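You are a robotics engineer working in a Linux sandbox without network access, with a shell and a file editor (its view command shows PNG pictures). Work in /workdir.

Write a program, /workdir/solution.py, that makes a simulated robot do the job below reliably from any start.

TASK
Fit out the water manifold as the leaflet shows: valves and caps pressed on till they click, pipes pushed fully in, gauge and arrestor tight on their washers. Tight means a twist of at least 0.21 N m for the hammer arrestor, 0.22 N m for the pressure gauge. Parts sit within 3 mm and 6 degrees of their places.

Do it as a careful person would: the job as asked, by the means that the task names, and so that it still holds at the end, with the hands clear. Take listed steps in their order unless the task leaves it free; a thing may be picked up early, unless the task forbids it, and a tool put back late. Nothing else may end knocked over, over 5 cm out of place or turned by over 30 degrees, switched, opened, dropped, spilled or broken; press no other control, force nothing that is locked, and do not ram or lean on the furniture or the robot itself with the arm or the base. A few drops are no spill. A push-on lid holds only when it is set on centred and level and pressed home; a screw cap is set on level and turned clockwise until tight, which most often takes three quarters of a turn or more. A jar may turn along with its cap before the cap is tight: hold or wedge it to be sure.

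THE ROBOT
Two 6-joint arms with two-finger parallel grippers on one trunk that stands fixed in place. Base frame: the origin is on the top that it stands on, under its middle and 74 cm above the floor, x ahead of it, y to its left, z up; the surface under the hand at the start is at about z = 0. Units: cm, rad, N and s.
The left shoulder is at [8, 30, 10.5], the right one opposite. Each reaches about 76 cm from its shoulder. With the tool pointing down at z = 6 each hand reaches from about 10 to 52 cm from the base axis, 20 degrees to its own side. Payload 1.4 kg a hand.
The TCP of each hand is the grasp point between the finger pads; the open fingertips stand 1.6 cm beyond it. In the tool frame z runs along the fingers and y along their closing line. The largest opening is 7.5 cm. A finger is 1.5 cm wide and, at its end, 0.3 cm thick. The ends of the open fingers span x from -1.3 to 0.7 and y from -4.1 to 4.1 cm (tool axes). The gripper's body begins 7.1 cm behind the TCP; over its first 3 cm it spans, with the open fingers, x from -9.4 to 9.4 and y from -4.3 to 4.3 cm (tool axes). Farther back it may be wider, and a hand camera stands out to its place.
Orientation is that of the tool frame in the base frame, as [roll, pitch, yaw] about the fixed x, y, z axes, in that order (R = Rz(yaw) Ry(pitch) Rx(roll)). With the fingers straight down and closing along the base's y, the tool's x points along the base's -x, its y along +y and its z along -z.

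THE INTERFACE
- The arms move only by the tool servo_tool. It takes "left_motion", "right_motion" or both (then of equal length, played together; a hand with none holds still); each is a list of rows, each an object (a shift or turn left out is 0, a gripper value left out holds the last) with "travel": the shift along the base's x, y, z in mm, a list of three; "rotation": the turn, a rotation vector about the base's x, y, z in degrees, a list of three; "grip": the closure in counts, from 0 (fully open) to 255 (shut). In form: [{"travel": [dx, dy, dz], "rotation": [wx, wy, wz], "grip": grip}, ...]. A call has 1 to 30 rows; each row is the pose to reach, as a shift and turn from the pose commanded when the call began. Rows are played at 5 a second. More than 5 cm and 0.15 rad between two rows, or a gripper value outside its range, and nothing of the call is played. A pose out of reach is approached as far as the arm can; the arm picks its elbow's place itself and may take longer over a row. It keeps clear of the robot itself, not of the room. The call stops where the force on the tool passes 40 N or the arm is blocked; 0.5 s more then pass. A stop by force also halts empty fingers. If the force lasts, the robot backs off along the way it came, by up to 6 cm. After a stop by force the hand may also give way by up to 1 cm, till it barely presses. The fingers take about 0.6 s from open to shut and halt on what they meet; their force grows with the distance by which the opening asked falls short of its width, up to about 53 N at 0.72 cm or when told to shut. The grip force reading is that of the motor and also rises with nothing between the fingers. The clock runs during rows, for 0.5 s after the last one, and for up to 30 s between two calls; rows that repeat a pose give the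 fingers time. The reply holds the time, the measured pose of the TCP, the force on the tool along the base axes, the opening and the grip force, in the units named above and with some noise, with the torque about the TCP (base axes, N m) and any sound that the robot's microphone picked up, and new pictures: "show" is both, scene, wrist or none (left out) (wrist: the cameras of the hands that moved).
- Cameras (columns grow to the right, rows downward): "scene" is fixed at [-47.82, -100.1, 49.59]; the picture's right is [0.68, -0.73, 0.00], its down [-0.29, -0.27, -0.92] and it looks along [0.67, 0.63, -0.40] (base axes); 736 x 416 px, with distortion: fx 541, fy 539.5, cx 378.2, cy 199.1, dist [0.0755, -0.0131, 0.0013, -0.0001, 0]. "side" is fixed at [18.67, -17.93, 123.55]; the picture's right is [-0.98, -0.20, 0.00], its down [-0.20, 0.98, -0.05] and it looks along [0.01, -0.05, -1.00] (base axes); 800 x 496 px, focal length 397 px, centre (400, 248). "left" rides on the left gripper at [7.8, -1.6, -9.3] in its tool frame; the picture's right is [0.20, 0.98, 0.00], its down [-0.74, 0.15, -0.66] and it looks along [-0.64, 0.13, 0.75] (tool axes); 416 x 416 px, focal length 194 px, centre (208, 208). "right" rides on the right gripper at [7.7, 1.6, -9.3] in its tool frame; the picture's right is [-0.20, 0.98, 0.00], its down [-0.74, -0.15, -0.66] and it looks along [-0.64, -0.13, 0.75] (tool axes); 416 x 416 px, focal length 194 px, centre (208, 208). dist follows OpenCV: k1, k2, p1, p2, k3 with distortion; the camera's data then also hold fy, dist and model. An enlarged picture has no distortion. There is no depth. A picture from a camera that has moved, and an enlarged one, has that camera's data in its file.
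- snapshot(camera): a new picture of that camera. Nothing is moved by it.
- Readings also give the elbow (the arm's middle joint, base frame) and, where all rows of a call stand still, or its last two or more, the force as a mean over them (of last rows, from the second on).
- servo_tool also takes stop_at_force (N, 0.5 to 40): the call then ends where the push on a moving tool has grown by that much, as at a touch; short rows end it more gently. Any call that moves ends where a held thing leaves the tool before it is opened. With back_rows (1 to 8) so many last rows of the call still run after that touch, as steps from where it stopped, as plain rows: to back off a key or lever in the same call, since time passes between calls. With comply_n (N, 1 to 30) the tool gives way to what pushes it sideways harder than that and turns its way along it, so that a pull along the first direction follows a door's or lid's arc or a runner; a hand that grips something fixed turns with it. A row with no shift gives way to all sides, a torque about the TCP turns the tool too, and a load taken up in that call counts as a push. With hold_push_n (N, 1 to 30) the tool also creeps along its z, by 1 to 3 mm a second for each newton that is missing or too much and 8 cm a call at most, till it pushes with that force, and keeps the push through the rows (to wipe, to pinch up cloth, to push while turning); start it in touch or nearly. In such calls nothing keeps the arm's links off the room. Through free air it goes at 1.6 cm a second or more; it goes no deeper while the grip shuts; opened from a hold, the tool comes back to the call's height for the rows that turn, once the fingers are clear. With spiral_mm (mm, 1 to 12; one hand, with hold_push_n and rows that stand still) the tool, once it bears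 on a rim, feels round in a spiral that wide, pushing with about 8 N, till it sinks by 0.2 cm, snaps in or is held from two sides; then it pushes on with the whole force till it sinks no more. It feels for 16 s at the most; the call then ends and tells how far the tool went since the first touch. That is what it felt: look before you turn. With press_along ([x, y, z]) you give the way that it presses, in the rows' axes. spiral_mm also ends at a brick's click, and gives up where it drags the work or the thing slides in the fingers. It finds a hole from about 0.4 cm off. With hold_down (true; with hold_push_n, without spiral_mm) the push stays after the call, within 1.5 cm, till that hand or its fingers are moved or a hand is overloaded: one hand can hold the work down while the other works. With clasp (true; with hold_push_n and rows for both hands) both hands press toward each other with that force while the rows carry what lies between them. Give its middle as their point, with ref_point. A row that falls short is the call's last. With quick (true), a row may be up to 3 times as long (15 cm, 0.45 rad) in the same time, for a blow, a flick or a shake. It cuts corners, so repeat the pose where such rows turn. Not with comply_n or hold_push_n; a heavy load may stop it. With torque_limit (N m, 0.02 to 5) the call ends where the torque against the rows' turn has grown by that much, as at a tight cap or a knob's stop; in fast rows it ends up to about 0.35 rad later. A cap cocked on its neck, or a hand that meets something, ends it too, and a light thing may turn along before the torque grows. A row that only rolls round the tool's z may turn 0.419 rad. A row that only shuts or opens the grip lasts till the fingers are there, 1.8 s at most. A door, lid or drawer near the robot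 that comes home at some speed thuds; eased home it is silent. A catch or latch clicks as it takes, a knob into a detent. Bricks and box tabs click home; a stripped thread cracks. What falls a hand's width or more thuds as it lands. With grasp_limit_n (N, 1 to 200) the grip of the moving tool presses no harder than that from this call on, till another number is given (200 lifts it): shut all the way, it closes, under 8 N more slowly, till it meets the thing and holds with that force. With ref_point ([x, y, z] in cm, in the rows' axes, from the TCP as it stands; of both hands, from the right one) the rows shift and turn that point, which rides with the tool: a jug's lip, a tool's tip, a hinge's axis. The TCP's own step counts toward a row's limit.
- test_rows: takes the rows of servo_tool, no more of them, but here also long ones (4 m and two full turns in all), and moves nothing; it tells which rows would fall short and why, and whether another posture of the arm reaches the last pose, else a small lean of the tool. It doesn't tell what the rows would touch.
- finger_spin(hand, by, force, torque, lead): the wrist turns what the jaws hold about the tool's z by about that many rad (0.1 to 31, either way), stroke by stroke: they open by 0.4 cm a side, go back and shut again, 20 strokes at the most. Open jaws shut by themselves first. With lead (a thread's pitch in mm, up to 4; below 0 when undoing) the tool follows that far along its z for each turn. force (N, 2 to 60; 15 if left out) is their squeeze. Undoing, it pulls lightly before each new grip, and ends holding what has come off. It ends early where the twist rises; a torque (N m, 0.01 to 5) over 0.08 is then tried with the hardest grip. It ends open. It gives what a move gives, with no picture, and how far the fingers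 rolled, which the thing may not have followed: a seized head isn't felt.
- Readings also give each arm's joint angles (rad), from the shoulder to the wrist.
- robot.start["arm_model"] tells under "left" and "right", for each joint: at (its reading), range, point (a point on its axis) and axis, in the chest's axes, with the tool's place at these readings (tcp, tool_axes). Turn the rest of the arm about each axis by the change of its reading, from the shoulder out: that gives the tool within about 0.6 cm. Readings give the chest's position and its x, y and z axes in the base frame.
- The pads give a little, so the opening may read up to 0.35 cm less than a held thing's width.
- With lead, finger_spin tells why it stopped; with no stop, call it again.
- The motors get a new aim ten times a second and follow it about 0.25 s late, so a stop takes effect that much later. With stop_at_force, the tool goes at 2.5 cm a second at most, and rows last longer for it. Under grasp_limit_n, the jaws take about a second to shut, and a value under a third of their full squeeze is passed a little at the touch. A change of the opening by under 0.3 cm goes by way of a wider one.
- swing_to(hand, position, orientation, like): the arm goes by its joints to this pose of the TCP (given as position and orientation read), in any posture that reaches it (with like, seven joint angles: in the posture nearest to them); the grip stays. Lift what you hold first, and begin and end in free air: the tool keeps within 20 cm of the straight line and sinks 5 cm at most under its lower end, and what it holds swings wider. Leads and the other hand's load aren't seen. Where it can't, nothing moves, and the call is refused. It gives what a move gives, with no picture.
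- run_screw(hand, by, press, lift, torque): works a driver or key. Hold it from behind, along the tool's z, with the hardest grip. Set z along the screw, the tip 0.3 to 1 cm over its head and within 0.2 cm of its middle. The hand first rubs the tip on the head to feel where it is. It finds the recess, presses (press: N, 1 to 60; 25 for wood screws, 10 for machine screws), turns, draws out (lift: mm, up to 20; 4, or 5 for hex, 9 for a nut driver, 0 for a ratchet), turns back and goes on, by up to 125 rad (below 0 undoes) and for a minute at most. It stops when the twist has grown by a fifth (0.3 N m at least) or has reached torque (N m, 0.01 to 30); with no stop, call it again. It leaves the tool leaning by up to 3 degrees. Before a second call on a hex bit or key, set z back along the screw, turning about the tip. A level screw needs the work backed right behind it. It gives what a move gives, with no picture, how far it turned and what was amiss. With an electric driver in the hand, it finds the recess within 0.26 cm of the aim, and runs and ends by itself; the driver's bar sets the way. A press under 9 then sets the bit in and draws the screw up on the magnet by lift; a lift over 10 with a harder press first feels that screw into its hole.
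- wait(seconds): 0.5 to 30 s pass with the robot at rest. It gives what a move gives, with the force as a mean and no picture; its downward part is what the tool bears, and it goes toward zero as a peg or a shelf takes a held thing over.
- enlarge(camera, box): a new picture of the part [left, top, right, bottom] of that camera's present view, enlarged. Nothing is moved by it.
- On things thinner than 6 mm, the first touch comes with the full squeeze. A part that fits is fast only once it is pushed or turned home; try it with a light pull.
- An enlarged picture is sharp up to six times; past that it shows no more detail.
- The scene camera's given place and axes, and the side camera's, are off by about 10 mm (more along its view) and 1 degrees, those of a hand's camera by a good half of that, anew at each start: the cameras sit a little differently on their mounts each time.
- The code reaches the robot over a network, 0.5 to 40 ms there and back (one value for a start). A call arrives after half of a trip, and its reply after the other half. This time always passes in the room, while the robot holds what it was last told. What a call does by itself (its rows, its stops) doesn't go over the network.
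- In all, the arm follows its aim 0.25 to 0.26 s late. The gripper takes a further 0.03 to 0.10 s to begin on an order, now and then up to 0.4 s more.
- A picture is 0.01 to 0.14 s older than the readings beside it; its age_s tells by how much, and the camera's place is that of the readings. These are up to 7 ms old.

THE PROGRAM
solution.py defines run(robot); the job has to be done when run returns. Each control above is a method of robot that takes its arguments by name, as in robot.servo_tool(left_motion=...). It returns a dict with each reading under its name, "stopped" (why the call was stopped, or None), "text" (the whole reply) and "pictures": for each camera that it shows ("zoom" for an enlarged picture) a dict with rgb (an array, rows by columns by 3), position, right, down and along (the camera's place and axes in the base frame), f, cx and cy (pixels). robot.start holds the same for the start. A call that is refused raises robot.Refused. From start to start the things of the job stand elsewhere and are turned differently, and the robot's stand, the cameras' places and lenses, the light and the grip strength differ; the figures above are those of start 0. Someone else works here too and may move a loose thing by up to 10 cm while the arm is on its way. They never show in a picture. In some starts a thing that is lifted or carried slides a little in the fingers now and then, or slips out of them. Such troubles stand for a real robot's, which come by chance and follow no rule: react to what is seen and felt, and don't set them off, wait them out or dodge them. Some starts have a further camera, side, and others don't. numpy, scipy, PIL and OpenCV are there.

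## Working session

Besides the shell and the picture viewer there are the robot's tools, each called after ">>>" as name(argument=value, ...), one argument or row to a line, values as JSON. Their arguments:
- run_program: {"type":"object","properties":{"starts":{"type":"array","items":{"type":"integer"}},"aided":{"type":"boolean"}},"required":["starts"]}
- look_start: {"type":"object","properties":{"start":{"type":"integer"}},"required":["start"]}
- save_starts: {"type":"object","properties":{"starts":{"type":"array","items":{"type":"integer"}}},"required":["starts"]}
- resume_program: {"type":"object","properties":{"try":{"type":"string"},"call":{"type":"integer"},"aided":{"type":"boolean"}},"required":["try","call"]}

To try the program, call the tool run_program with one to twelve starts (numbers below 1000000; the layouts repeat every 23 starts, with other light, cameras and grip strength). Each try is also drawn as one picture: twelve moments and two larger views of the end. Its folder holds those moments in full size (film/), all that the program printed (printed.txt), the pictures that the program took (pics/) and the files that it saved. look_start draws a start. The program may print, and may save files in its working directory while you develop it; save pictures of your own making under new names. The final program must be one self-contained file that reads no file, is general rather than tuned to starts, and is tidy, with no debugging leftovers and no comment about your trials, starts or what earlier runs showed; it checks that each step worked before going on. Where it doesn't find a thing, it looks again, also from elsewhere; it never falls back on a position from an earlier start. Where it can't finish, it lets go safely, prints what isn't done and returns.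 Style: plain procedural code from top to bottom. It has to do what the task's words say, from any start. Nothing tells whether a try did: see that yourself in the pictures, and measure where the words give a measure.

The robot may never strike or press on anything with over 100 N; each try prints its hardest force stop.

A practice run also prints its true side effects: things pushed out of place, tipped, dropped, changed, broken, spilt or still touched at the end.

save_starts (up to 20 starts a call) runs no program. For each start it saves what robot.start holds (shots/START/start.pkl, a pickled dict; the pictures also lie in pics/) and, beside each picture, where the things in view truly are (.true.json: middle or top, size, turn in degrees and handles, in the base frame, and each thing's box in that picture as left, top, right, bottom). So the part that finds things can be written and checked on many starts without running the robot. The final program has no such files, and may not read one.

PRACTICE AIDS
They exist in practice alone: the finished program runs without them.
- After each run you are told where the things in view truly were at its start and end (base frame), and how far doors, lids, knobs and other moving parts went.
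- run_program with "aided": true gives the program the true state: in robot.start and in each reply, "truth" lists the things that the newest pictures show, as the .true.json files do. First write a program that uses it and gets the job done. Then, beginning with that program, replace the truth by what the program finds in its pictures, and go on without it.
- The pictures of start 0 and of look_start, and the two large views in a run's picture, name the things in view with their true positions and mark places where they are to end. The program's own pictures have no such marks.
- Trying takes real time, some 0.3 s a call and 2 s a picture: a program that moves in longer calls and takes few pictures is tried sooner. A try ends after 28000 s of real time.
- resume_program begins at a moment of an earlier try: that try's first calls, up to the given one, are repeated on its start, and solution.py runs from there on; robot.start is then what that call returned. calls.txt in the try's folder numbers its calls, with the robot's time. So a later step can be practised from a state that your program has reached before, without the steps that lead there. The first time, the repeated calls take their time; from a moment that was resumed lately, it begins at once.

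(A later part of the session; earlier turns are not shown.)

```bash
cd /workdir && ls && wc -l src/* && cat dev/main.py && cat dev/whole.py && cat dev/probe.py | head -60 && cat dev/ex.py && df -h /workdir | tail -1
```

```text
dev
pics
runs
shots
solution.py
src
start0
v
   71 src/10_base.py
  108 src/20_models.py
  120 src/30_vision.py
   77 src/35_colour.py
  280 src/40_arm.py
   75 src/50_look.py
  182 src/60_plan.py
  162 src/65_grasp.py
  137 src/68_recognise.py
  104 src/75_survey.py
  176 src/78_handle.py
  181 src/80_mount.py
   85 src/90_job.py
 1758 total
import os; os.environ['OPENBLAS_NUM_THREADS']='1'
import core,devlog,pickle,glob,shutil,time
from core import *
def final(robot):
    P=[]
    for cam,box in (('side',None),('scene',None)):
        try: P.append(robot.snapshot(camera=cam)['pictures'][cam])
        except Exception: pass
    job=devlog.unmark(sorted(glob.glob('marks/*_job.pkl'))[-1])[0]; a=job['arms'][0]; B=a['foot']@inv(nudge(a['stand'],a['trim'][:6]))
    for cam,p in zip(('side','scene')[-len(P):],list(P)):
        for y in (-12,12):
            d=apply(B,(-2,y,8))-p['position']; z=d@p['along']; u,v=p['cx']+p['f']*(d@p['right'])/z,p['cy']+p['f']*(d@p['down'])/z; h=15*p['f']/z
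            try: P.append(robot.enlarge(camera=cam,box=[int(u-h),int(v-h),int(u+h),int(v+h)])['pictures']['zoom'])
            except Exception: pass
    pickle.dump(P,open('out.pkl','wb'))
def whole(robot):
    shutil.copy('/workdir/dev/core.py','core_used.py')
    robot=devlog.Spy(robot); core.run(robot); log("END",time.process_time()); final(robot)
def part(robot,path,last=18):
    robot=devlog.Spy(robot); job,n=devlog.unmark(sorted(glob.glob('/workdir/runs/'+path))[-1],robot)
    while n<last and do_step(job,n): n+=1
    travel(job, job["arms"][0], tucked(job["arms"][0], -1.2)); log('END',n); final(robot)
def some(robot,steps):
    shutil.copy('/workdir/dev/core.py','core_used.py'); robot=devlog.Spy(robot)
    job = new_job(robot)
    assert get_bearings(job); sweep(job, [step[:2] for step in STEPS]); bad=[]
    for n in steps:
        if len(bad)<2 and not do_step(job,n): bad.append(n); log('FAILED',n)
    travel(job, job["arms"][0], tucked(job["arms"][0], -1.2)); log('END',bad,time.process_time()); print(bad); final(robot)
import sys
sys.path.insert(0,'/workdir/dev')
import main
def run(robot): main.whole(robot)
import os; os.environ['OPENBLAS_NUM_THREADS']='1'
import pickle
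from core import *
def test(arm,path):
    tools=chain(np.array([arm['aim'],*path]))[-1]
    rows=[{"rotation": np.degrees(s[:3]).tolist(), "travel": (10*s[3:]).tolist()} for s in gap(tools[0],tools[1:])]
    try: return arm['robot'].test_rows(**{arm['name']+'_motion':rows})['text']
    except arm['robot'].Refused as e: return 'REFUSED '+str(e)
def run(robot):
    job=new_job(robot); f=open('log.txt','w')
    for arm in job['arms']:
        follow(arm,[craned(arm,0),tucked(arm,0)]); follow(arm,[parked(arm)])
    arm=job['arms'][0]; q0=np.array([0,0.1,1.5,0.8,0,0])
    for d in (.2,-.2,.2,0): follow(arm,[q0+d])
    for j,a,b in ((3,1.42,1.7),(3,-1.42,-1.7),(4,1.3,1.56),(5,1.9,2.18),(5,-1.9,-2.18),(2,.53,.25),(0,-2.4,-2.68)):
        P=np.tile(q0,(30,1)); P[1:,j]=np.linspace(a,b,29); P[0,j]=(a+q0[j])/2
        print(j,a,b,test(arm,P)[:700],file=f,flush=True)
    rng=np.random.default_rng(int(abs(robot.start['left_position'][0]*1000))); out=[]
    for k in range(260):
        if k==130:
            follow(arm,[tucked(arm,0),parked(arm)]); arm=job['arms'][1]; follow(arm,[tucked(arm,0)])
            for d in (.2,-.2,.2,0): follow(arm,[q0+d])
        while True:
            c=[(0,0),arm['foot'][:2,3],arm['foot'][:2,3]*[1,-1]][[0,0,1,1,2][k%5]]
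            r,a=rng.uniform(3,16),rng.uniform(-1.5,1.5)
            T=at(c[0]+r*np.cos(a),c[1]+r*np.sin(a),rng.uniform(1.5,16 if k%3 else 35))@turn(Z,rng.uniform(0,6.3))@turn(Y,np.pi-rng.uniform(0,1))@turn(Z,rng.uniform(0,6.3))
            q=joints_for(arm,T); s=joints_for(arm,at(14*np.cos(a*.6),14*np.sin(a*.6),0)@T)
            if min(leeway(q),leeway(s))<.05 or headroom(arm_balls(arm,q,7.5))<0: continue
            body=around(job,arm)
            if clearance(arm_balls(arm,s,7.5),body,9)>4 and clearance(arm_balls(arm,q,7.5),body,9)<1: break
        P=np.vstack([np.linspace(q0,s,6)[1:],np.linspace(s,q,26)[1:]])
        out.append((arm['name'],P,test(arm,P)))
    pickle.dump(out,open('out.pkl','wb'))
import os; os.environ['OPENBLAS_NUM_THREADS']='1'
import sys,json,glob
from core import *
import devlog
def true_parts(s,M=at(30,-30)):
    th={}
    for c in ('side','scene','left','right'):
        for t in json.load(open(f'/workdir/shots/{s}/pics/000_{c}.true.json'))['things']: th[tuple(t['centre'])]=t
    o=[]
    for t in th.values():
        k=t['name'].split()[-1]; c=t['centre']; a=np.radians(t['yaw'])
        T=at(c[0],c[1],c[2]-t['size'][2]/2)@turn(Z,a)
        if k=='valve': T=T@at(y=1.2)
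        if k=='pipe': T=at(*c)@turn(Z,a+np.pi/2)@turn(Y,np.pi/2)
        o.append(dict(kind=k,pose=inv(M)@T,colour=t['name'].split()[0]))
    return o
def setup(robot,s):
    arm=new_arm(robot,'right'); arm['stand']=inv(at(30,-30))@arm['foot']
    job=dict(arms=[arm],fixtures=[MANIFOLD],parts=true_parts(s))
    g,a={1:((17.6,-17.5),(46.6,-17.9)),2:((30.6,-58.3),(21.5,-8.0))}[s]
    job['parts']+=[dict(kind='gauge',pose=at(g[0]-30,g[1]+30)),dict(kind='arrestor',pose=at(a[0]-30,a[1]+30))]
    extra(job)
    follow(arm,[np.array([-1.2,-.1,1.6,1.3,0,0])])
    find_fingers(arm)
    for k,(y,h,sl) in enumerate([(-10,0,.2),(10,0,.2),(12,1.5,.6),(12,-1.5,.5),(-12,1.5,.5),(-15,-1.5,.6),(-15,0,.5),(0,0,.6),(18,0,.5),(15,3,.3)]):
        face(job,arm,(0,y,4),24,sl,h); v=photograph(arm)
        if k<3:
            e=v['eye']; sc=hand_in(v)
            c=[fit([(v,'manifold',SAME,sc)],e@turn(X,a)@turn(Y,b)@inv(e),[.1]*3+[3]*3,(20,12,8,4),np.array([0,y,4.]),200) for a in (-.06,0,.06) for b in (-.06,0,.06)]
            v['eye']=inv(max(c,key=lambda c:c[1])[0])@e
        take_fix(arm,v,[],(.04,1),(12,8,5,3)); calibrate(arm)
        take_fix(arm,photograph(arm,(0,y,4),26),[],(.02,.5),(12,8,5,3,3)); calibrate(arm)
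    log(arm['trim'][:6],np.degrees(arm['trim'][6:27]),arm['trim'][27:])
    return job
def extra(job):
    SHAPES['mast']=shape([rod('black',5.5,0,60)],3); SHAPES['card']=shape([block('white',(0,-25,0),(5,25,30),pose=turn(Y,.5))],3)
    job['fixtures']=[MANIFOLD,dict(kind='mast',pose=at(-30,30)),dict(kind='card',pose=at(21))]
def resume(robot,path):
    job=devlog.unmark(sorted(glob.glob(path))[-1],robot); extra(job); return job
def align(job,arm,part,goal,back,tip=(0,0,0)):
    for k in range(4):
        if k==0: travel(job,arm,eased(arm,at(*back)@goal@inv(part['held'])))
        else: settle(arm,goal@inv(part['held']),np.array(back),apply(part['held'],tip))
        v=photograph(arm,apply(goal,tip),20); part['pose']=tool_now(arm)@part['held']
        take_fix(arm,v,screens_for(job,v)); calibrate(arm); mark("fit%04d" % v["id"], (v["eye"], 'manifold', SAME))
        check_hold(arm,photograph(arm,middle(part),span(part)))
        e=gap(goal@at(*tip),tool_now(arm)@part['held']@at(*tip)); e2=gap(goal@at(*tip),tool_in(v)@part['held']@at(*tip))
        log('ALIGN',np.degrees(e[:3]),e[3:],'direct',e2[3:])
        if k and norm(e[3:])<.1: break
def push(arm,part,goal,way,depth,forces,tip=(0,0,0)):
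    way=np.array(way,float); T0=goal@inv(part['held'])
    def st(tag):
        e=gap(goal@at(*tip),tool_now(arm)@part['held']@at(*tip)); log('PUSH',tag,np.degrees(e[:3]),e[3:],'F',arm['force'],'w',arm['width'],(1000*(arm['aim']-arm['joints'])).round())
    for d in np.arange(depth-.6,-.01,-.6).tolist()+[0]:
        q=joints_for(arm,at(*(-way*d))@T0); sg=np.clip((q-joints_for(arm,at(*(-way*(d+1)))@T0))/.004,-1,1)
        play(arm,[q+arm['lag']*sg]*3); st(round(d,1))
    for F in forces:
        fr=chain(q+arm['trim'][6:12]); B=inv(nudge(arm['stand'],arm['trim'][:6]))
        qq=q+arm['lag']*sg+torques(fr,apply(B@goal,tip),B[:3,:3]@way*F)/STIFFNESS
        play(arm,[(arm['aim']+qq)/2]+[qq]*3); st('F%d'%F)
def let_go(job,arm,part,goal,w):
    set_jaws(arm,w+1.5); arm['load']=None; part['pose']=goal; slide(arm,at(z=5.5)@tool_now(arm)); check_place(job,arm,part,[.03,.03,.2,.05,.05,.5])
def probe(arm,part,goal,way,depth,offs,tip=(0,0,0),into=1.2):
    way=np.array(way,float)
    for o in offs:
        g=at(*o)@goal; log('PROBE',o)
        settle(arm,at(*(-way*depth))@g@inv(part['held']),-1.5*way,apply(part['held'],tip),.07)
        for d in (depth-into/2,depth-into,depth-into-.5):
            slide(arm,at(*(-way*d))@g@inv(part['held']),.2); arm['doubt']=0
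            e=gap(goal@at(*tip),tool_now(arm)@part['held']@at(*tip)); log('PUSH',round(d,1),np.degrees(e[:3]),e[3:],'F',arm['force'])
        slide(arm,at(*(-way*(depth+.5)))@goal@inv(part['held']),.2)
def fetch(job,arm,part,goal):
    while True:
        m=next_move(job,part,goal); log('PICK',pick_up(job,part,m)); g=m['end']
        if m['final']: return m
        travel(job,arm,eased(arm,at(z=3)@g@inv(part['held']))); slide(arm,at(z=-.1)@g@inv(part['held']),.2); let_go(job,arm,part,g,m['width'])
/dev/vda        252G  8.8G   73G  11% /
```

```bash
cd /workdir && cat src/10_base.py src/40_arm.py src/60_plan.py
```

```text
"""Fit out the water manifold as its leaflet shows.

Lengths are in cm and poses are 4 x 4 matrices. The world frame is the manifold's own: its origin
lies on the table under the middle of the plate, y points to the HOT end and the labels face -x.
"""
import itertools
import re

import cv2
import numpy as np
from numpy.linalg import inv, norm
from scipy.spatial import ConvexHull
from scipy.spatial.transform import Rotation
from devlog import log, keep, mark  #D

X, Y, Z = range(3)
SAME = np.eye(4)
UP = np.array([0.0, 0.0, 1.0])
QUARTER = np.pi / 2


# ---------------------------------------------------------------- poses

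def at(x=0.0, y=0.0, z=0.0):
    pose = np.eye(4)
    pose[:3, 3] = x, y, z
    return pose


def turn(axis, angle):
    """The turn about one of the axes; an array of angles gives an array of poses."""
    pose = np.zeros(np.shape(angle) + (4, 4)) + SAME
    i, j = (axis + 1) % 3, (axis + 2) % 3
    pose[..., i, i] = pose[..., j, j] = np.cos(angle)
    pose[..., j, i] = np.sin(angle)
    pose[..., i, j] = -np.sin(angle)
    return pose


def all_round(axis, count):
    return turn(axis, np.arange(count) * 2 * np.pi / count)


def apply(pose, points):
    return np.asarray(points, float) @ pose[:3, :3].T + pose[:3, 3]


def unit(vectors):
    return vectors / (norm(vectors, axis=-1, keepdims=True) + 1e-12)


def nudge(pose, step, pivot=None):
    """The pose turned by the rotation vector step[:3] about the pivot, and shifted by step[3:]."""
    pivot = pose[:3, 3] if pivot is None else pivot
    change = np.eye(4)
    change[:3, :3] = Rotation.from_rotvec(step[:3]).as_matrix()
    change[:3, 3] = pivot + step[3:] - change[:3, :3] @ pivot
    return change @ pose


def gap(start, end):
    """The step that nudges one pose into another."""
    turned_by = Rotation.from_matrix(end[..., :3, :3] @ np.swapaxes(start[..., :3, :3], -1, -2))
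    return np.concatenate([turned_by.as_rotvec(), end[..., :3, 3] - start[..., :3, 3]], axis=-1)


def nearest(poses, pose):
    """Of several poses, the one that is turned most like the given one."""
    return poses[np.argmax((poses[:, :3, :3] * pose[:3, :3]).sum(axis=(1, 2)))]


# ---------------------------------------------------------------- the arms' geometry

LINKS = ((at(z=10.5), Z), (at(x=2), Y), (at(z=26.4), Y), (at(x=-6, z=24.5), Y), (at(z=7.4), X), (SAME, Z))
FLANGE_TO_TOOL = at(4.4, 0, 16.63)
LOWEST = np.array([-2.56, -1.515, 0.32, -1.515, -1.515, -2.04])
HIGHEST = np.array([2.56, 2.04, 3.03, 1.515, 1.515, 2.04])
WEIGHTS = ((1, 13.7, (0, 0, 13.2)), (2, 9.8, (-3, 0, 12.25)), (3, 4.4, (5, 0, 5)), (4, 3.9, (0, 0, 0)),
           (5, 5.9, (0.3, 0, 7)))
STIFFNESS = np.array([95, 95, 95, 10, 10, 10.0])
SAG = np.radians([0, 0.07, 0.12, 0.37, 0.6, 0])
PLAY = np.radians([0.14, 0.05, 0.02, 0.03, 0.03, 0.04])
# What an arm's calibration holds: its stand, the joints' offsets, sag and play, and the camera's seat.
TRIM_SPREAD = np.r_[0.01, 0.01, 0.1, 3, 3, 1, np.radians([0.01, 1.5, 1.5, 4, 4, 4]), SAG / 2 + 1e-6, PLAY / 2,
                    0.01, 0.01, 0.01, 0.1, 0.1, 0.1]


def chain(joints):
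    """The frames of the six links and of the tool, on the arm's own foot."""
    frames = [SAME]
    for k, (link, axis) in enumerate(LINKS):
        frames.append(frames[-1] @ link @ turn(axis, joints[..., k]))
    return frames[1:] + [frames[-1] @ FLANGE_TO_TOOL]


def solve(tool):
    """The joint angles for tool poses given on the arm's own foot; NaN where out of reach."""
    wrist = (tool @ inv(FLANGE_TO_TOOL))[..., :3, 3]
    swing = np.arctan2(wrist[..., Y], wrist[..., X])
    hand = turn(Z, -swing) @ tool
    pitch = np.arctan2(hand[..., 0, 2], hand[..., 2, 2]) % (2 * np.pi)
    out = np.hypot(wrist[..., X], wrist[..., Y]) - 2 - 7.4 * np.sin(pitch)
    high = wrist[..., Z] - 10.5 - 7.4 * np.cos(pitch)
    upper, fore = 26.4, np.hypot(24.5, 6)
    cosine = (out ** 2 + high ** 2 - upper ** 2 - fore ** 2) / (2 * upper * fore)
    bend = np.arccos(np.where(abs(cosine) < 1.01, cosine.clip(-1, 1), np.nan))
    shoulder = np.arctan2(out, high) - np.arctan2(fore * np.sin(bend), upper + fore * cosine)
    elbow = bend + np.arctan2(6, 24.5)
    return np.stack([swing, shoulder, elbow, pitch - shoulder - elbow, -np.arcsin(hand[..., 1, 2].clip(-1, 1)),
                     np.arctan2(hand[..., 1, 0], hand[..., 1, 1])], axis=-1)


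def leeway(joints):
    """How far the joints are from their nearest limit; negative where they cannot be taken."""
    return np.nan_to_num(np.minimum(joints - LOWEST, HIGHEST - joints).min(-1), nan=-1.0)


def torques(frames, point, force):
    """The joint torques (N m) that a force at a point on the arm amounts to."""
    return np.stack([(np.cross(point - frame[..., :3, 3], force) * frame[..., :3, axis]).sum(-1) / 100
                     for frame, (_, axis) in zip(frames, LINKS)], axis=-1)


def own_weight(joints):
    frames = chain(joints)
    return sum(torques(frames, (frames[link] @ at(*middle))[..., :3, 3], -weight * UP) * (np.arange(6) <= link)
               for link, weight, middle in WEIGHTS)


def joint_error(trim, load, way=0.0):
    """By how much the true joint angles exceed their readings."""
    slack = np.radians(0.15) * np.tanh(load / 0.05) * (np.arange(6) == 4)
    return trim[6:12] + (SAG + trim[12:18]) * load + slack - (PLAY + trim[18:24]) * way


def true_tool(arm, trim, joints, load, way):
    tool = chain(joints + joint_error(trim, load, way))[-1]
    return nudge(arm["stand"], trim[:6]) @ tool @ nudge(SAME, trim[24:])


def tool_at(arm, joints, way=0.0):
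    """The tool's true pose in the world at these joint readings."""
    return true_tool(arm, arm["trim"], joints, own_weight(joints), way)


def tool_now(arm):
    return tool_at(arm, arm["joints"], arm["way"])


def joints_for(arm, tool):
    """The joint readings at which the tool truly has this pose in the world."""
    trim = arm["trim"]
    joints = solve(inv(nudge(arm["stand"], trim[:6])) @ tool @ inv(nudge(SAME, trim[24:])))
    return joints - joint_error(trim, own_weight(joints - trim[6:12]))


def calibrate(arm):
    """Fit the arm's trim to all the places where its camera has seen the manifold."""
    joints, way, tools, pivots, roots = (np.array(column) for column in zip(*arm["fixes"]))
    load = own_weight(joints)
    spots = inv(tools) @ np.array([at(*pivot) for pivot in pivots])

    def misfit(trim):
        return np.einsum("nij,nj->ni", roots, gap(tools @ spots, true_tool(arm, trim, joints, load, way) @ spots))

    trim = arm["trim"]
    for softness in (30, 6, 3):
        now = misfit(trim)
        weight = np.repeat(1 / (1 + (now ** 2).sum(1) / softness ** 2), 6) ** 0.5
        rates = np.array([(misfit(trim + 1e-5 * e) - now).ravel() / 1e-5 for e in np.eye(len(trim))])
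        trim = trim - np.linalg.solve(rates * weight @ rates.T + np.diag(TRIM_SPREAD ** -2),
                                      rates * weight @ now.ravel() + trim / TRIM_SPREAD ** 2)
    arm["trim"] = trim
    log("calibrate", arm["name"], len(joints), np.sort(norm(misfit(trim), axis=1))[[0, len(joints) // 2, -1]])  #D


# ---------------------------------------------------------------- moving an arm

def new_arm(robot, name):
    side = 1 if name == "left" else -1
    arm = {"robot": robot, "name": name, "side": side, "foot": at(6, 30 * side), "stand": at(6, 30 * side),
           "trim": np.zeros(len(TRIM_SPREAD)), "fixes": [], "way": np.zeros(6), "load": None, "heard": "",
           "table": None, "lag": np.full(6, 0.007), "doubt": np.tile(np.diag([0.006, 0.004]) ** 2, (6, 1, 1))}
    take_reading(arm, robot.start)
    arm["aim"] = arm["joints"]
    picture = robot.start["pictures"][name]
    camera = at(*picture["position"])
    camera[:3, :3] = Rotation.from_matrix(np.c_[picture["right"], picture["down"], picture["along"]]).as_matrix()
    arm["camera"] = inv(arm["foot"] @ chain(arm["joints"])[-1]) @ camera
    arm["lens"] = {"f": picture["f"], "centre": np.array([picture["cx"], picture["cy"]]), "size": len(picture["rgb"])}
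    return arm


def take_reading(arm, reply):
    name = arm["name"]
    tool = at(*reply[name + "_position"])
    tool[:3, :3] = Rotation.from_euler("xyz", reply[name + "_orientation"]).as_matrix()
    arm["joints"] = solve(inv(arm["foot"]) @ tool)
    arm["width"] = reply[name + "_width"]
    arm["force"] = np.array(reply.get(name + "_mean force", reply[name + "_wrist_force"]))
    arm["twist"] = reply[name + "_ft_torque"][Z]
    arm["heard"] += reply.get("text", "").lower()
    arm["reply"] = reply  #D


def in_reach(arm, path):
    """Ask the robot whether it would take these postures; it keeps a margin of its own from its body."""
    hub = np.r_[path[0][0], tucked(arm, 0)[1:5], path[0][5]]
    way_in = [*np.linspace(arm["aim"], hub, 6)[1:], *np.linspace(hub, path[0], 5)[1:-1]]
    try:
        text = arm["robot"].test_rows(**rows_for(arm, [*way_in, *path]))["text"]
    except arm["robot"].Refused:
        return False
    short = re.search(r"fall short: row (\d+, )*(\d+)", text)
    return not short or int(short[2]) <= len(way_in) or "other arm" in text


def row_count(path):
    """How many rows each step of a joint path needs at full speed."""
    tools = chain(np.asarray(path))[-1]
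    steps = gap(tools[:-1], tools[1:])
    return np.maximum.reduce([norm(steps[:, :3], axis=1) / 0.14, norm(steps[:, 3:], axis=1) / 4.6,
                              abs(np.diff(path, axis=0)).max(1) / 0.25])


def rows_for(arm, path):
    """The rows that take the tool from its commanded pose along a joint path."""
    tools = chain(np.array([arm["aim"], *path]))[-1]
    return {arm["name"] + "_motion": [{"rotation": np.degrees(step[:3]).tolist(), "travel": (10 * step[3:]).tolist()}
                                      for step in gap(tools[0], tools[1:])]}


def play(arm, path, **options):
    """Command one row for each set of joint angles. Tells whether all of them were played."""
    path = np.array([arm["aim"], *np.clip(path, LOWEST - 0.015, HIGHEST + 0.015)])
    path = [row for a, b, count in zip(path, path[1:], row_count(path))
            for row in np.linspace(a, b, int(count * 0.97) + 2)[1:]]
    for first in range(0, len(path), 30):
        try:
            reply = arm["robot"].servo_tool(**rows_for(arm, path[first:first + 30]), **options)
        except arm["robot"].Refused:
            log("ERROR refused")  #D
            return False
        take_reading(arm, reply)
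        if reply["stopped"] or "out of reach" in reply["text"]:
            arm["aim"] = arm["joints"]
            arm["doubt"][:, 0, 0] = 0.05 ** 2
            return False
        arm["aim"] = path[first:first + 30][-1]
    return True


def learn_friction(arm, way):
    """Kalman step on each joint's aim and friction lag, from where it came to rest going that way."""
    surprise = arm["aim"] - arm["joints"] - arm["lag"] * way
    rates = np.c_[np.ones(6), way]
    gain = np.einsum("nij,nj->ni", arm["doubt"], rates)
    scatter = (gain * rates).sum(1) + np.where(way == 0, 0.012, 0.003) ** 2
    scatter = np.maximum(scatter, surprise ** 2 / 9)
    arm["aim"] = arm["aim"] - gain[:, 0] / scatter * surprise
    arm["lag"] = np.clip(arm["lag"] + gain[:, 1] / scatter * surprise, 0, 0.03)
    arm["doubt"] -= gain[:, None] * gain[..., None] / scatter[:, None, None]
    arm["doubt"][:, 0, 0] += 0.0003 ** 2 + (abs(surprise) - 0.012).clip(0, 0.01) ** 2


def follow(arm, route, speed=1.0, free=True, **options):
    """Go along a joint path, easing in and out and leading the joints' friction. Tells whether it got there.

    A move that ends free of any touch also teaches how much friction there is.
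    """
    route = np.array([arm["joints"], *route])
    if np.isnan(route).any():
        return False
    fine = np.vstack([np.linspace(a, b, 8, endpoint=False) for a, b in zip(route, route[1:])] + [route[-1]])
    marks = np.r_[0, np.cumsum(row_count(fine) + 1e-6)]
    count = int(marks[-1] / speed) + 4
    pace = np.minimum(np.minimum(np.arange(1, count + 1) / 2, np.arange(count, 0, -1) / 3.5 - 0.15), 1)
    path = np.array([np.interp(np.cumsum(pace) / pace.sum() * marks[-1], marks, joint) for joint in fine.T]).T
    ways = [np.clip((arm["aim"] - arm["joints"]) / (arm["lag"] + 1e-4), -1, 1)]
    for step in np.diff([route[0], *path], axis=0):
        ways.append(np.clip(ways[-1] + step / 0.002, -1, 1))
    last_stretch = path[-1] - [route[0], *path][-min(count + 1, 7)]
    path = path + arm["lag"] * ways[1:]
    if not play(arm, [*path, path[-1]], **options):
        return False
    way = np.sign(last_stretch) * (last_stretch * ways[-1] > 0.015)
    arm["way"] = np.where(way == 0, arm["way"], way)
    log("  follow", len(path), "miss", (1000 * (arm["joints"] - route[-1])).round(), "way", way, "lag", (1000 * arm["lag"]).round(), arm["force"], arm["twist"])  #D
    if free:
        learn_friction(arm, way)
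    return True


def eased(arm, tool, most=0.5):
    """The joints for a pose, with the tool leant outward about its tip as far as the wrist needs."""
    outward = tool[:3, 3] - arm["stand"][:3, 3]
    hinge = at(*tool[:3, 3]) @ turn(Z, np.arctan2(outward[Y], outward[X]))
    choices = joints_for(arm, hinge @ turn(Y, -np.arange(0, most, 0.01)) @ inv(hinge) @ tool)
    return choices[np.argmax(leeway(choices).clip(max=0.02).round(2))]


def line(arm, start, end):
    """The joint path that takes the tool straight from one pose toward another, as far as it can."""
    step = gap(start, end)
    shares = np.linspace(0, 1, int(norm(step[3:]) / 1.5 + 10 * norm(step[:3])) + 2)[1:]
    path = np.array([eased(arm, nudge(start, share * step)) for share in shares])
    return path[np.cumprod(leeway(path) > -0.05) > 0].clip(LOWEST, HIGHEST)


def slide(arm, tool, speed=0.4, free=True):
    path = line(arm, tool_now(arm), tool)
    return len(path) > 0 and follow(arm, path, speed, free)


def set_jaws(arm, width, force=200):
    """Open the jaws to a width, or shut them (width 0) with at most that force."""
    rows = [{"grip": int(np.clip(round(255 * (1 - width / 7.5)), 0, 255))}] * 3
    take_reading(arm, arm["robot"].servo_tool(**{arm["name"] + "_motion": rows}, grasp_limit_n=force))


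def regain(arm):
    """Where a call was cut short, the pose that the motors aim at is unsure; a free move up shows it."""
    if arm["doubt"][:, 0, 0].max() > 0.02 ** 2:
        slide(arm, at(z=3) @ tool_now(arm))


def run_up(arm, start, end, spot):
    """A posture near the start from which every joint has to move to the end, so that none sticks."""
    goal = joints_for(arm, end)
    step = np.nan_to_num(eased(arm, start) - goal)
    choices = goal + np.where(abs(step) > 0.03, step, list(itertools.product((-0.028, 0.028), repeat=6)))
    return choices[np.argmin(norm((tool_at(arm, choices) - start) @ np.r_[spot, 1], axis=1))]


def press(arm, tool, point, force):
    """Aim the soft joints so far beyond a near pose that the tool, held there, pushes on a point with a force."""
    joints = eased(arm, tool)
    if leeway(joints) < -0.05:
        return False
    own = inv(nudge(arm["stand"], arm["trim"][:6]))
    strain = torques(chain(joints + arm["trim"][6:12]), apply(own, point), own[:3, :3] @ force) / STIFFNESS
    onward = np.nan_to_num(joints_for(arm, at(*unit(force)) @ tool) - joints)
    aim = joints + strain + arm["lag"] * np.clip(onward / 0.01, -1, 1)
    return play(arm, [*np.linspace(arm["aim"], aim, 5)[1:], aim])


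def relax(arm):
    """Take the strain off the joints."""
    play(arm, [*np.linspace(arm["aim"], arm["joints"], 4)[1:], arm["joints"]])


# ---------------------------------------------------------------- keeping clear of things

def beads(one, other, radius):
    """A row of balls (x, y, z, radius) between two points."""
    count = int(norm(np.subtract(other, one)) / max(radius, 0.5)) + 2
    return np.linspace((*one, radius), (*other, radius), count)


def moved(pose, balls):
    return np.c_[apply(pose, balls[:, :3]), balls[:, 3]]


def finger_balls():
    rows = []
    for z in (1.45, 1.0, 0.5, 0, -0.6, -1.3, -2.1, -3, -4, -5, -6.2):
        radius = np.interp(-z, (-1.45, 1.37, 5.2, 6.2), (0.15, 0.4, 1.25, 1.5))
        back = np.interp(-z, (-1.45, 1.37, 6.2), (-1.0, -3.2, -9.4))
        rows.append(beads((back + radius, radius, z), (0.75 - radius, radius, z), radius))
    return np.vstack(rows)


FINGER_BALLS = finger_balls()
HAND_BALLS = np.vstack([beads((x, -3.2, -8.7), (x, 3.2, -8.7), 2.2) for x in (-7.8, -5.5, -3.2, -0.9)]
                       + [beads((-4.4, 0, -12), (-4.4, 0, -19), 3.8), beads((-2, 0, -14), (8, 0, -12), 1.8)])
LINK_BALLS = {1: beads((0, 0, 15), (0, 0, 26.4), 4.6), 2: beads((-6, 0, 2), (-6, 0, 24.5), 4.8),
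              3: np.vstack([beads((0, 0, 0), (7, 0, 3), 4.0), beads((4, 0, 7.4), (7.5, 0, 7.4), 4.4)])}


def hand_balls(arm, width):
    finger = FINGER_BALLS + (0, width / 2, 0, 0)
    return np.vstack([finger, finger * (1, -1, 1, 1), HAND_BALLS, (8.5, -1.6 * arm["side"], -10.4, 2.3)])


def arm_balls(arm, path, width, load=None):
    """The balls that the arm, its hand and its load fill along a joint path."""
    hand = hand_balls(arm, width)
    if load:
        points = apply(load["held"], SHAPES[load["kind"]]["edges"][:60, :3])
        hand = np.vstack([hand, np.c_[points, np.full(len(points), 0.05)]])
    path = np.atleast_2d(path)
    frames, stand = chain(path + arm["trim"][6:12]), nudge(arm["stand"], arm["trim"][:6])
    return np.vstack([moved(tool, hand) for tool in tool_at(arm, path)]
                     + [moved(stand @ frame, balls) for link, balls in LINK_BALLS.items() for frame in frames[link]])


def clearance(balls, things, enough=2.0):
    """The least distance from the balls to the things, if that is under enough."""
    least = enough
    for thing in things:
        model = SHAPES[thing["kind"]]
        local = moved(inv(thing["pose"]), balls)
        outside = np.maximum(model["low"] - local[:, :3], local[:, :3] - model["high"]).max(1)
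        local = local[outside - local[:, 3] < least]
        for piece in model["pieces"] if len(local) else ():
            beyond = abs(apply(inv(piece["frame"]), local[:, :3])) - piece["half"]
            flat = beyond[:, :2] + piece["corner"]
            both = np.c_[norm(flat.clip(0), axis=1) + flat.max(1).clip(max=0) - piece["corner"], beyond[:, Z]]
            least = min(least, (norm(both.clip(0), axis=1) + both.max(1).clip(max=0) - local[:, 3]).min())
    return least


def headroom(balls):
    return (balls[:, Z] - balls[:, 3]).min()


def body(job, arm):
    """The robot's own pieces that an arm can meet while the other arm is parked."""
    base = nudge(arm["stand"], arm["trim"][:6]) @ inv(arm["foot"])
    pieces = [("mast", SAME)] + [("foot", each["foot"]) for each in job["arms"]]
    for other in job["arms"]:
        if other is not arm:
            frames = other["foot"] @ chain(parked(other))
            pieces += [("parked upper arm", frames[1]), ("parked forearm", frames[2]), ("parked hand", frames[-1])]
    return [{"kind": kind, "pose": base @ pose} for kind, pose in pieces]


def around(job, arm, *but):
    """All that an arm can meet, except its own load and the things named."""
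    left_out = [id(thing) for thing in (*but, arm["load"])]
    return [thing for thing in job["fixtures"] + job["parts"] if id(thing) not in left_out] + body(job, arm)


def permitted(job, arm, path):
    """Whether the robot would take these postures, which it is asked where they come near its body."""
    room = min(clearance(arm_balls(arm, path, 7.5), body(job, arm), 5), elbow_room(arm, path) + 3)
    return room >= 5 or in_reach(arm, path)


def free_room(job, arm, path, floor=0.0):
    balls = arm_balls(arm, path, arm["width"], arm["load"])
    return min(clearance(balls, around(job, arm)), headroom(balls) - floor, elbow_room(arm, path) + 1.5)


def find_route(job, arm, goal):
    """A joint path to the goal that passes well over everything, or None."""
    start = arm["joints"]
    ends = [min(free_room(job, arm, end), 2.0) - 0.15 for end in (start, goal)]

    def clear(one, other, room, floor=0.0):
        count = int(2.5 * row_count([one, (one + other) / 2, other]).sum()) + 3
        return (leeway(other) > -0.05 and free_room(job, arm, np.linspace(one, other, count), floor) >= room
                and permitted(job, arm, np.linspace(one, other, min(count, 20))[1:]))

    def perches(end, room):
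        raised = [eased(arm, at(z=rise) @ tool_at(arm, end), 1.4) for rise in (3, 6, 10, 15, 23)]
        folded = [np.r_[end[0], -0.5, 1.6, 1.0, 0.0, end[5]], np.r_[end[0], 0.0, 1.2, 0.8, 0.0, end[5]]]
        return [end] + [perch for perch in raised + folded if leeway(perch) > 0 and clear(end, perch, room)]

    routes = [[one, other] for one, other in itertools.product(perches(start, ends[0]), perches(goal, ends[1]))]
    routes.sort(key=lambda route: row_count([start, *route, goal]).sum())
    far = norm(gap(tool_at(arm, start), tool_at(arm, goal))[3:5]) > 5
    for room, floor in ((1.85, 8.0 * far), (min(ends), 0.0)):
        for one, other in routes:
            if clear(one, other, room, floor):
                return [one, other, goal]
    return None


def travel(job, arm, goal):
    """Take an arm to a posture, once the other arm is parked. Tells whether it got there."""
    out = [other for other in job["arms"] if other is not arm and abs(other["joints"] - parked(other)).max() > 0.2]
    return all(go(job, other, parked(other)) for other in out) and go(job, arm, goal)


def viewpoints(job, arm, point, distance, slant=0.2, heading=None):
    """Free postures from which the camera sees a point past the fingers, the handiest first."""
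    bearing, lean, roll, far = (grid.ravel() for grid in np.meshgrid(
        np.arange(24) * np.pi / 12, np.arange(0.1, 1.2, 0.17), np.arange(16) * np.pi / 8, (1.0, 1.35)))
    eyes = at(*point) @ turn(Z, bearing) @ turn(Y, np.pi - lean) @ turn(Z, roll)
    eyes[:, :3, 3] -= eyes[:, :3, Z] * distance * far[:, None]
    joints = joints_for(arm, eyes @ turn(X, -0.45) @ inv(arm["camera"]))
    cost = 4 * abs(lean - slant) + 3 * far + 0.5 * norm(joints - arm["joints"], axis=1)
    if heading is not None:
        cost -= 2 * np.cos(bearing - heading)
    usable = np.flatnonzero(leeway(joints) > 0.04)
    return (joints[k] for k in usable[np.argsort(cost[usable])][:150] if free_room(job, arm, joints[k]) >= 2)


def face(job, arm, point, distance, slant=0.2, heading=None):
    """Bring the camera to bear on a point."""
    choices = itertools.islice(viewpoints(job, arm, point, distance, slant, heading), 5)
    return any(travel(job, arm, joints) for joints in choices)


def elbow_room(arm, path):
    """The least distance of the hand from its own upper arm along a joint path."""
    frames = chain(np.atleast_2d(path))
    balls = np.vstack([moved(pose, hand_balls(arm, 7.5)) for pose in inv(frames[1]) @ frames[-1]])
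    return clearance(balls, [{"kind": "upper arm", "pose": SAME}])


def tucked(arm, swing):
    """The drawn-in posture, swung toward the robot's middle; the camera sees the table close by."""
    return np.array([-arm["side"] * swing, -0.3, 1.87, 1.48, 0.0, 0.0])


def craned(arm, swing):
    """The raised posture, from which the camera sees the table farther out."""
    return np.array([-arm["side"] * swing, 0.05, 1.26, 1.48, 0.0, 0.0])


def parked(arm):
    return tucked(arm, -1.2)


def go(job, arm, goal):
    """Take an arm to a posture round all that is in the way. Tells whether it got there."""
    for _ in range(2):
        regain(arm)
        route = find_route(job, arm, goal) if leeway(goal) > -0.02 and permitted(job, arm, [goal]) else None
        log(" travel", arm["name"], goal, route and row_count([arm["joints"], *route]))  #D
        if route is None:
            break
        if follow(arm, route, 0.8 if arm["load"] else 1.0):
            return True
        if arm["load"] and not holding(arm):
            break
    log("ERROR travel")  #D
    regain(arm)
    return False
```

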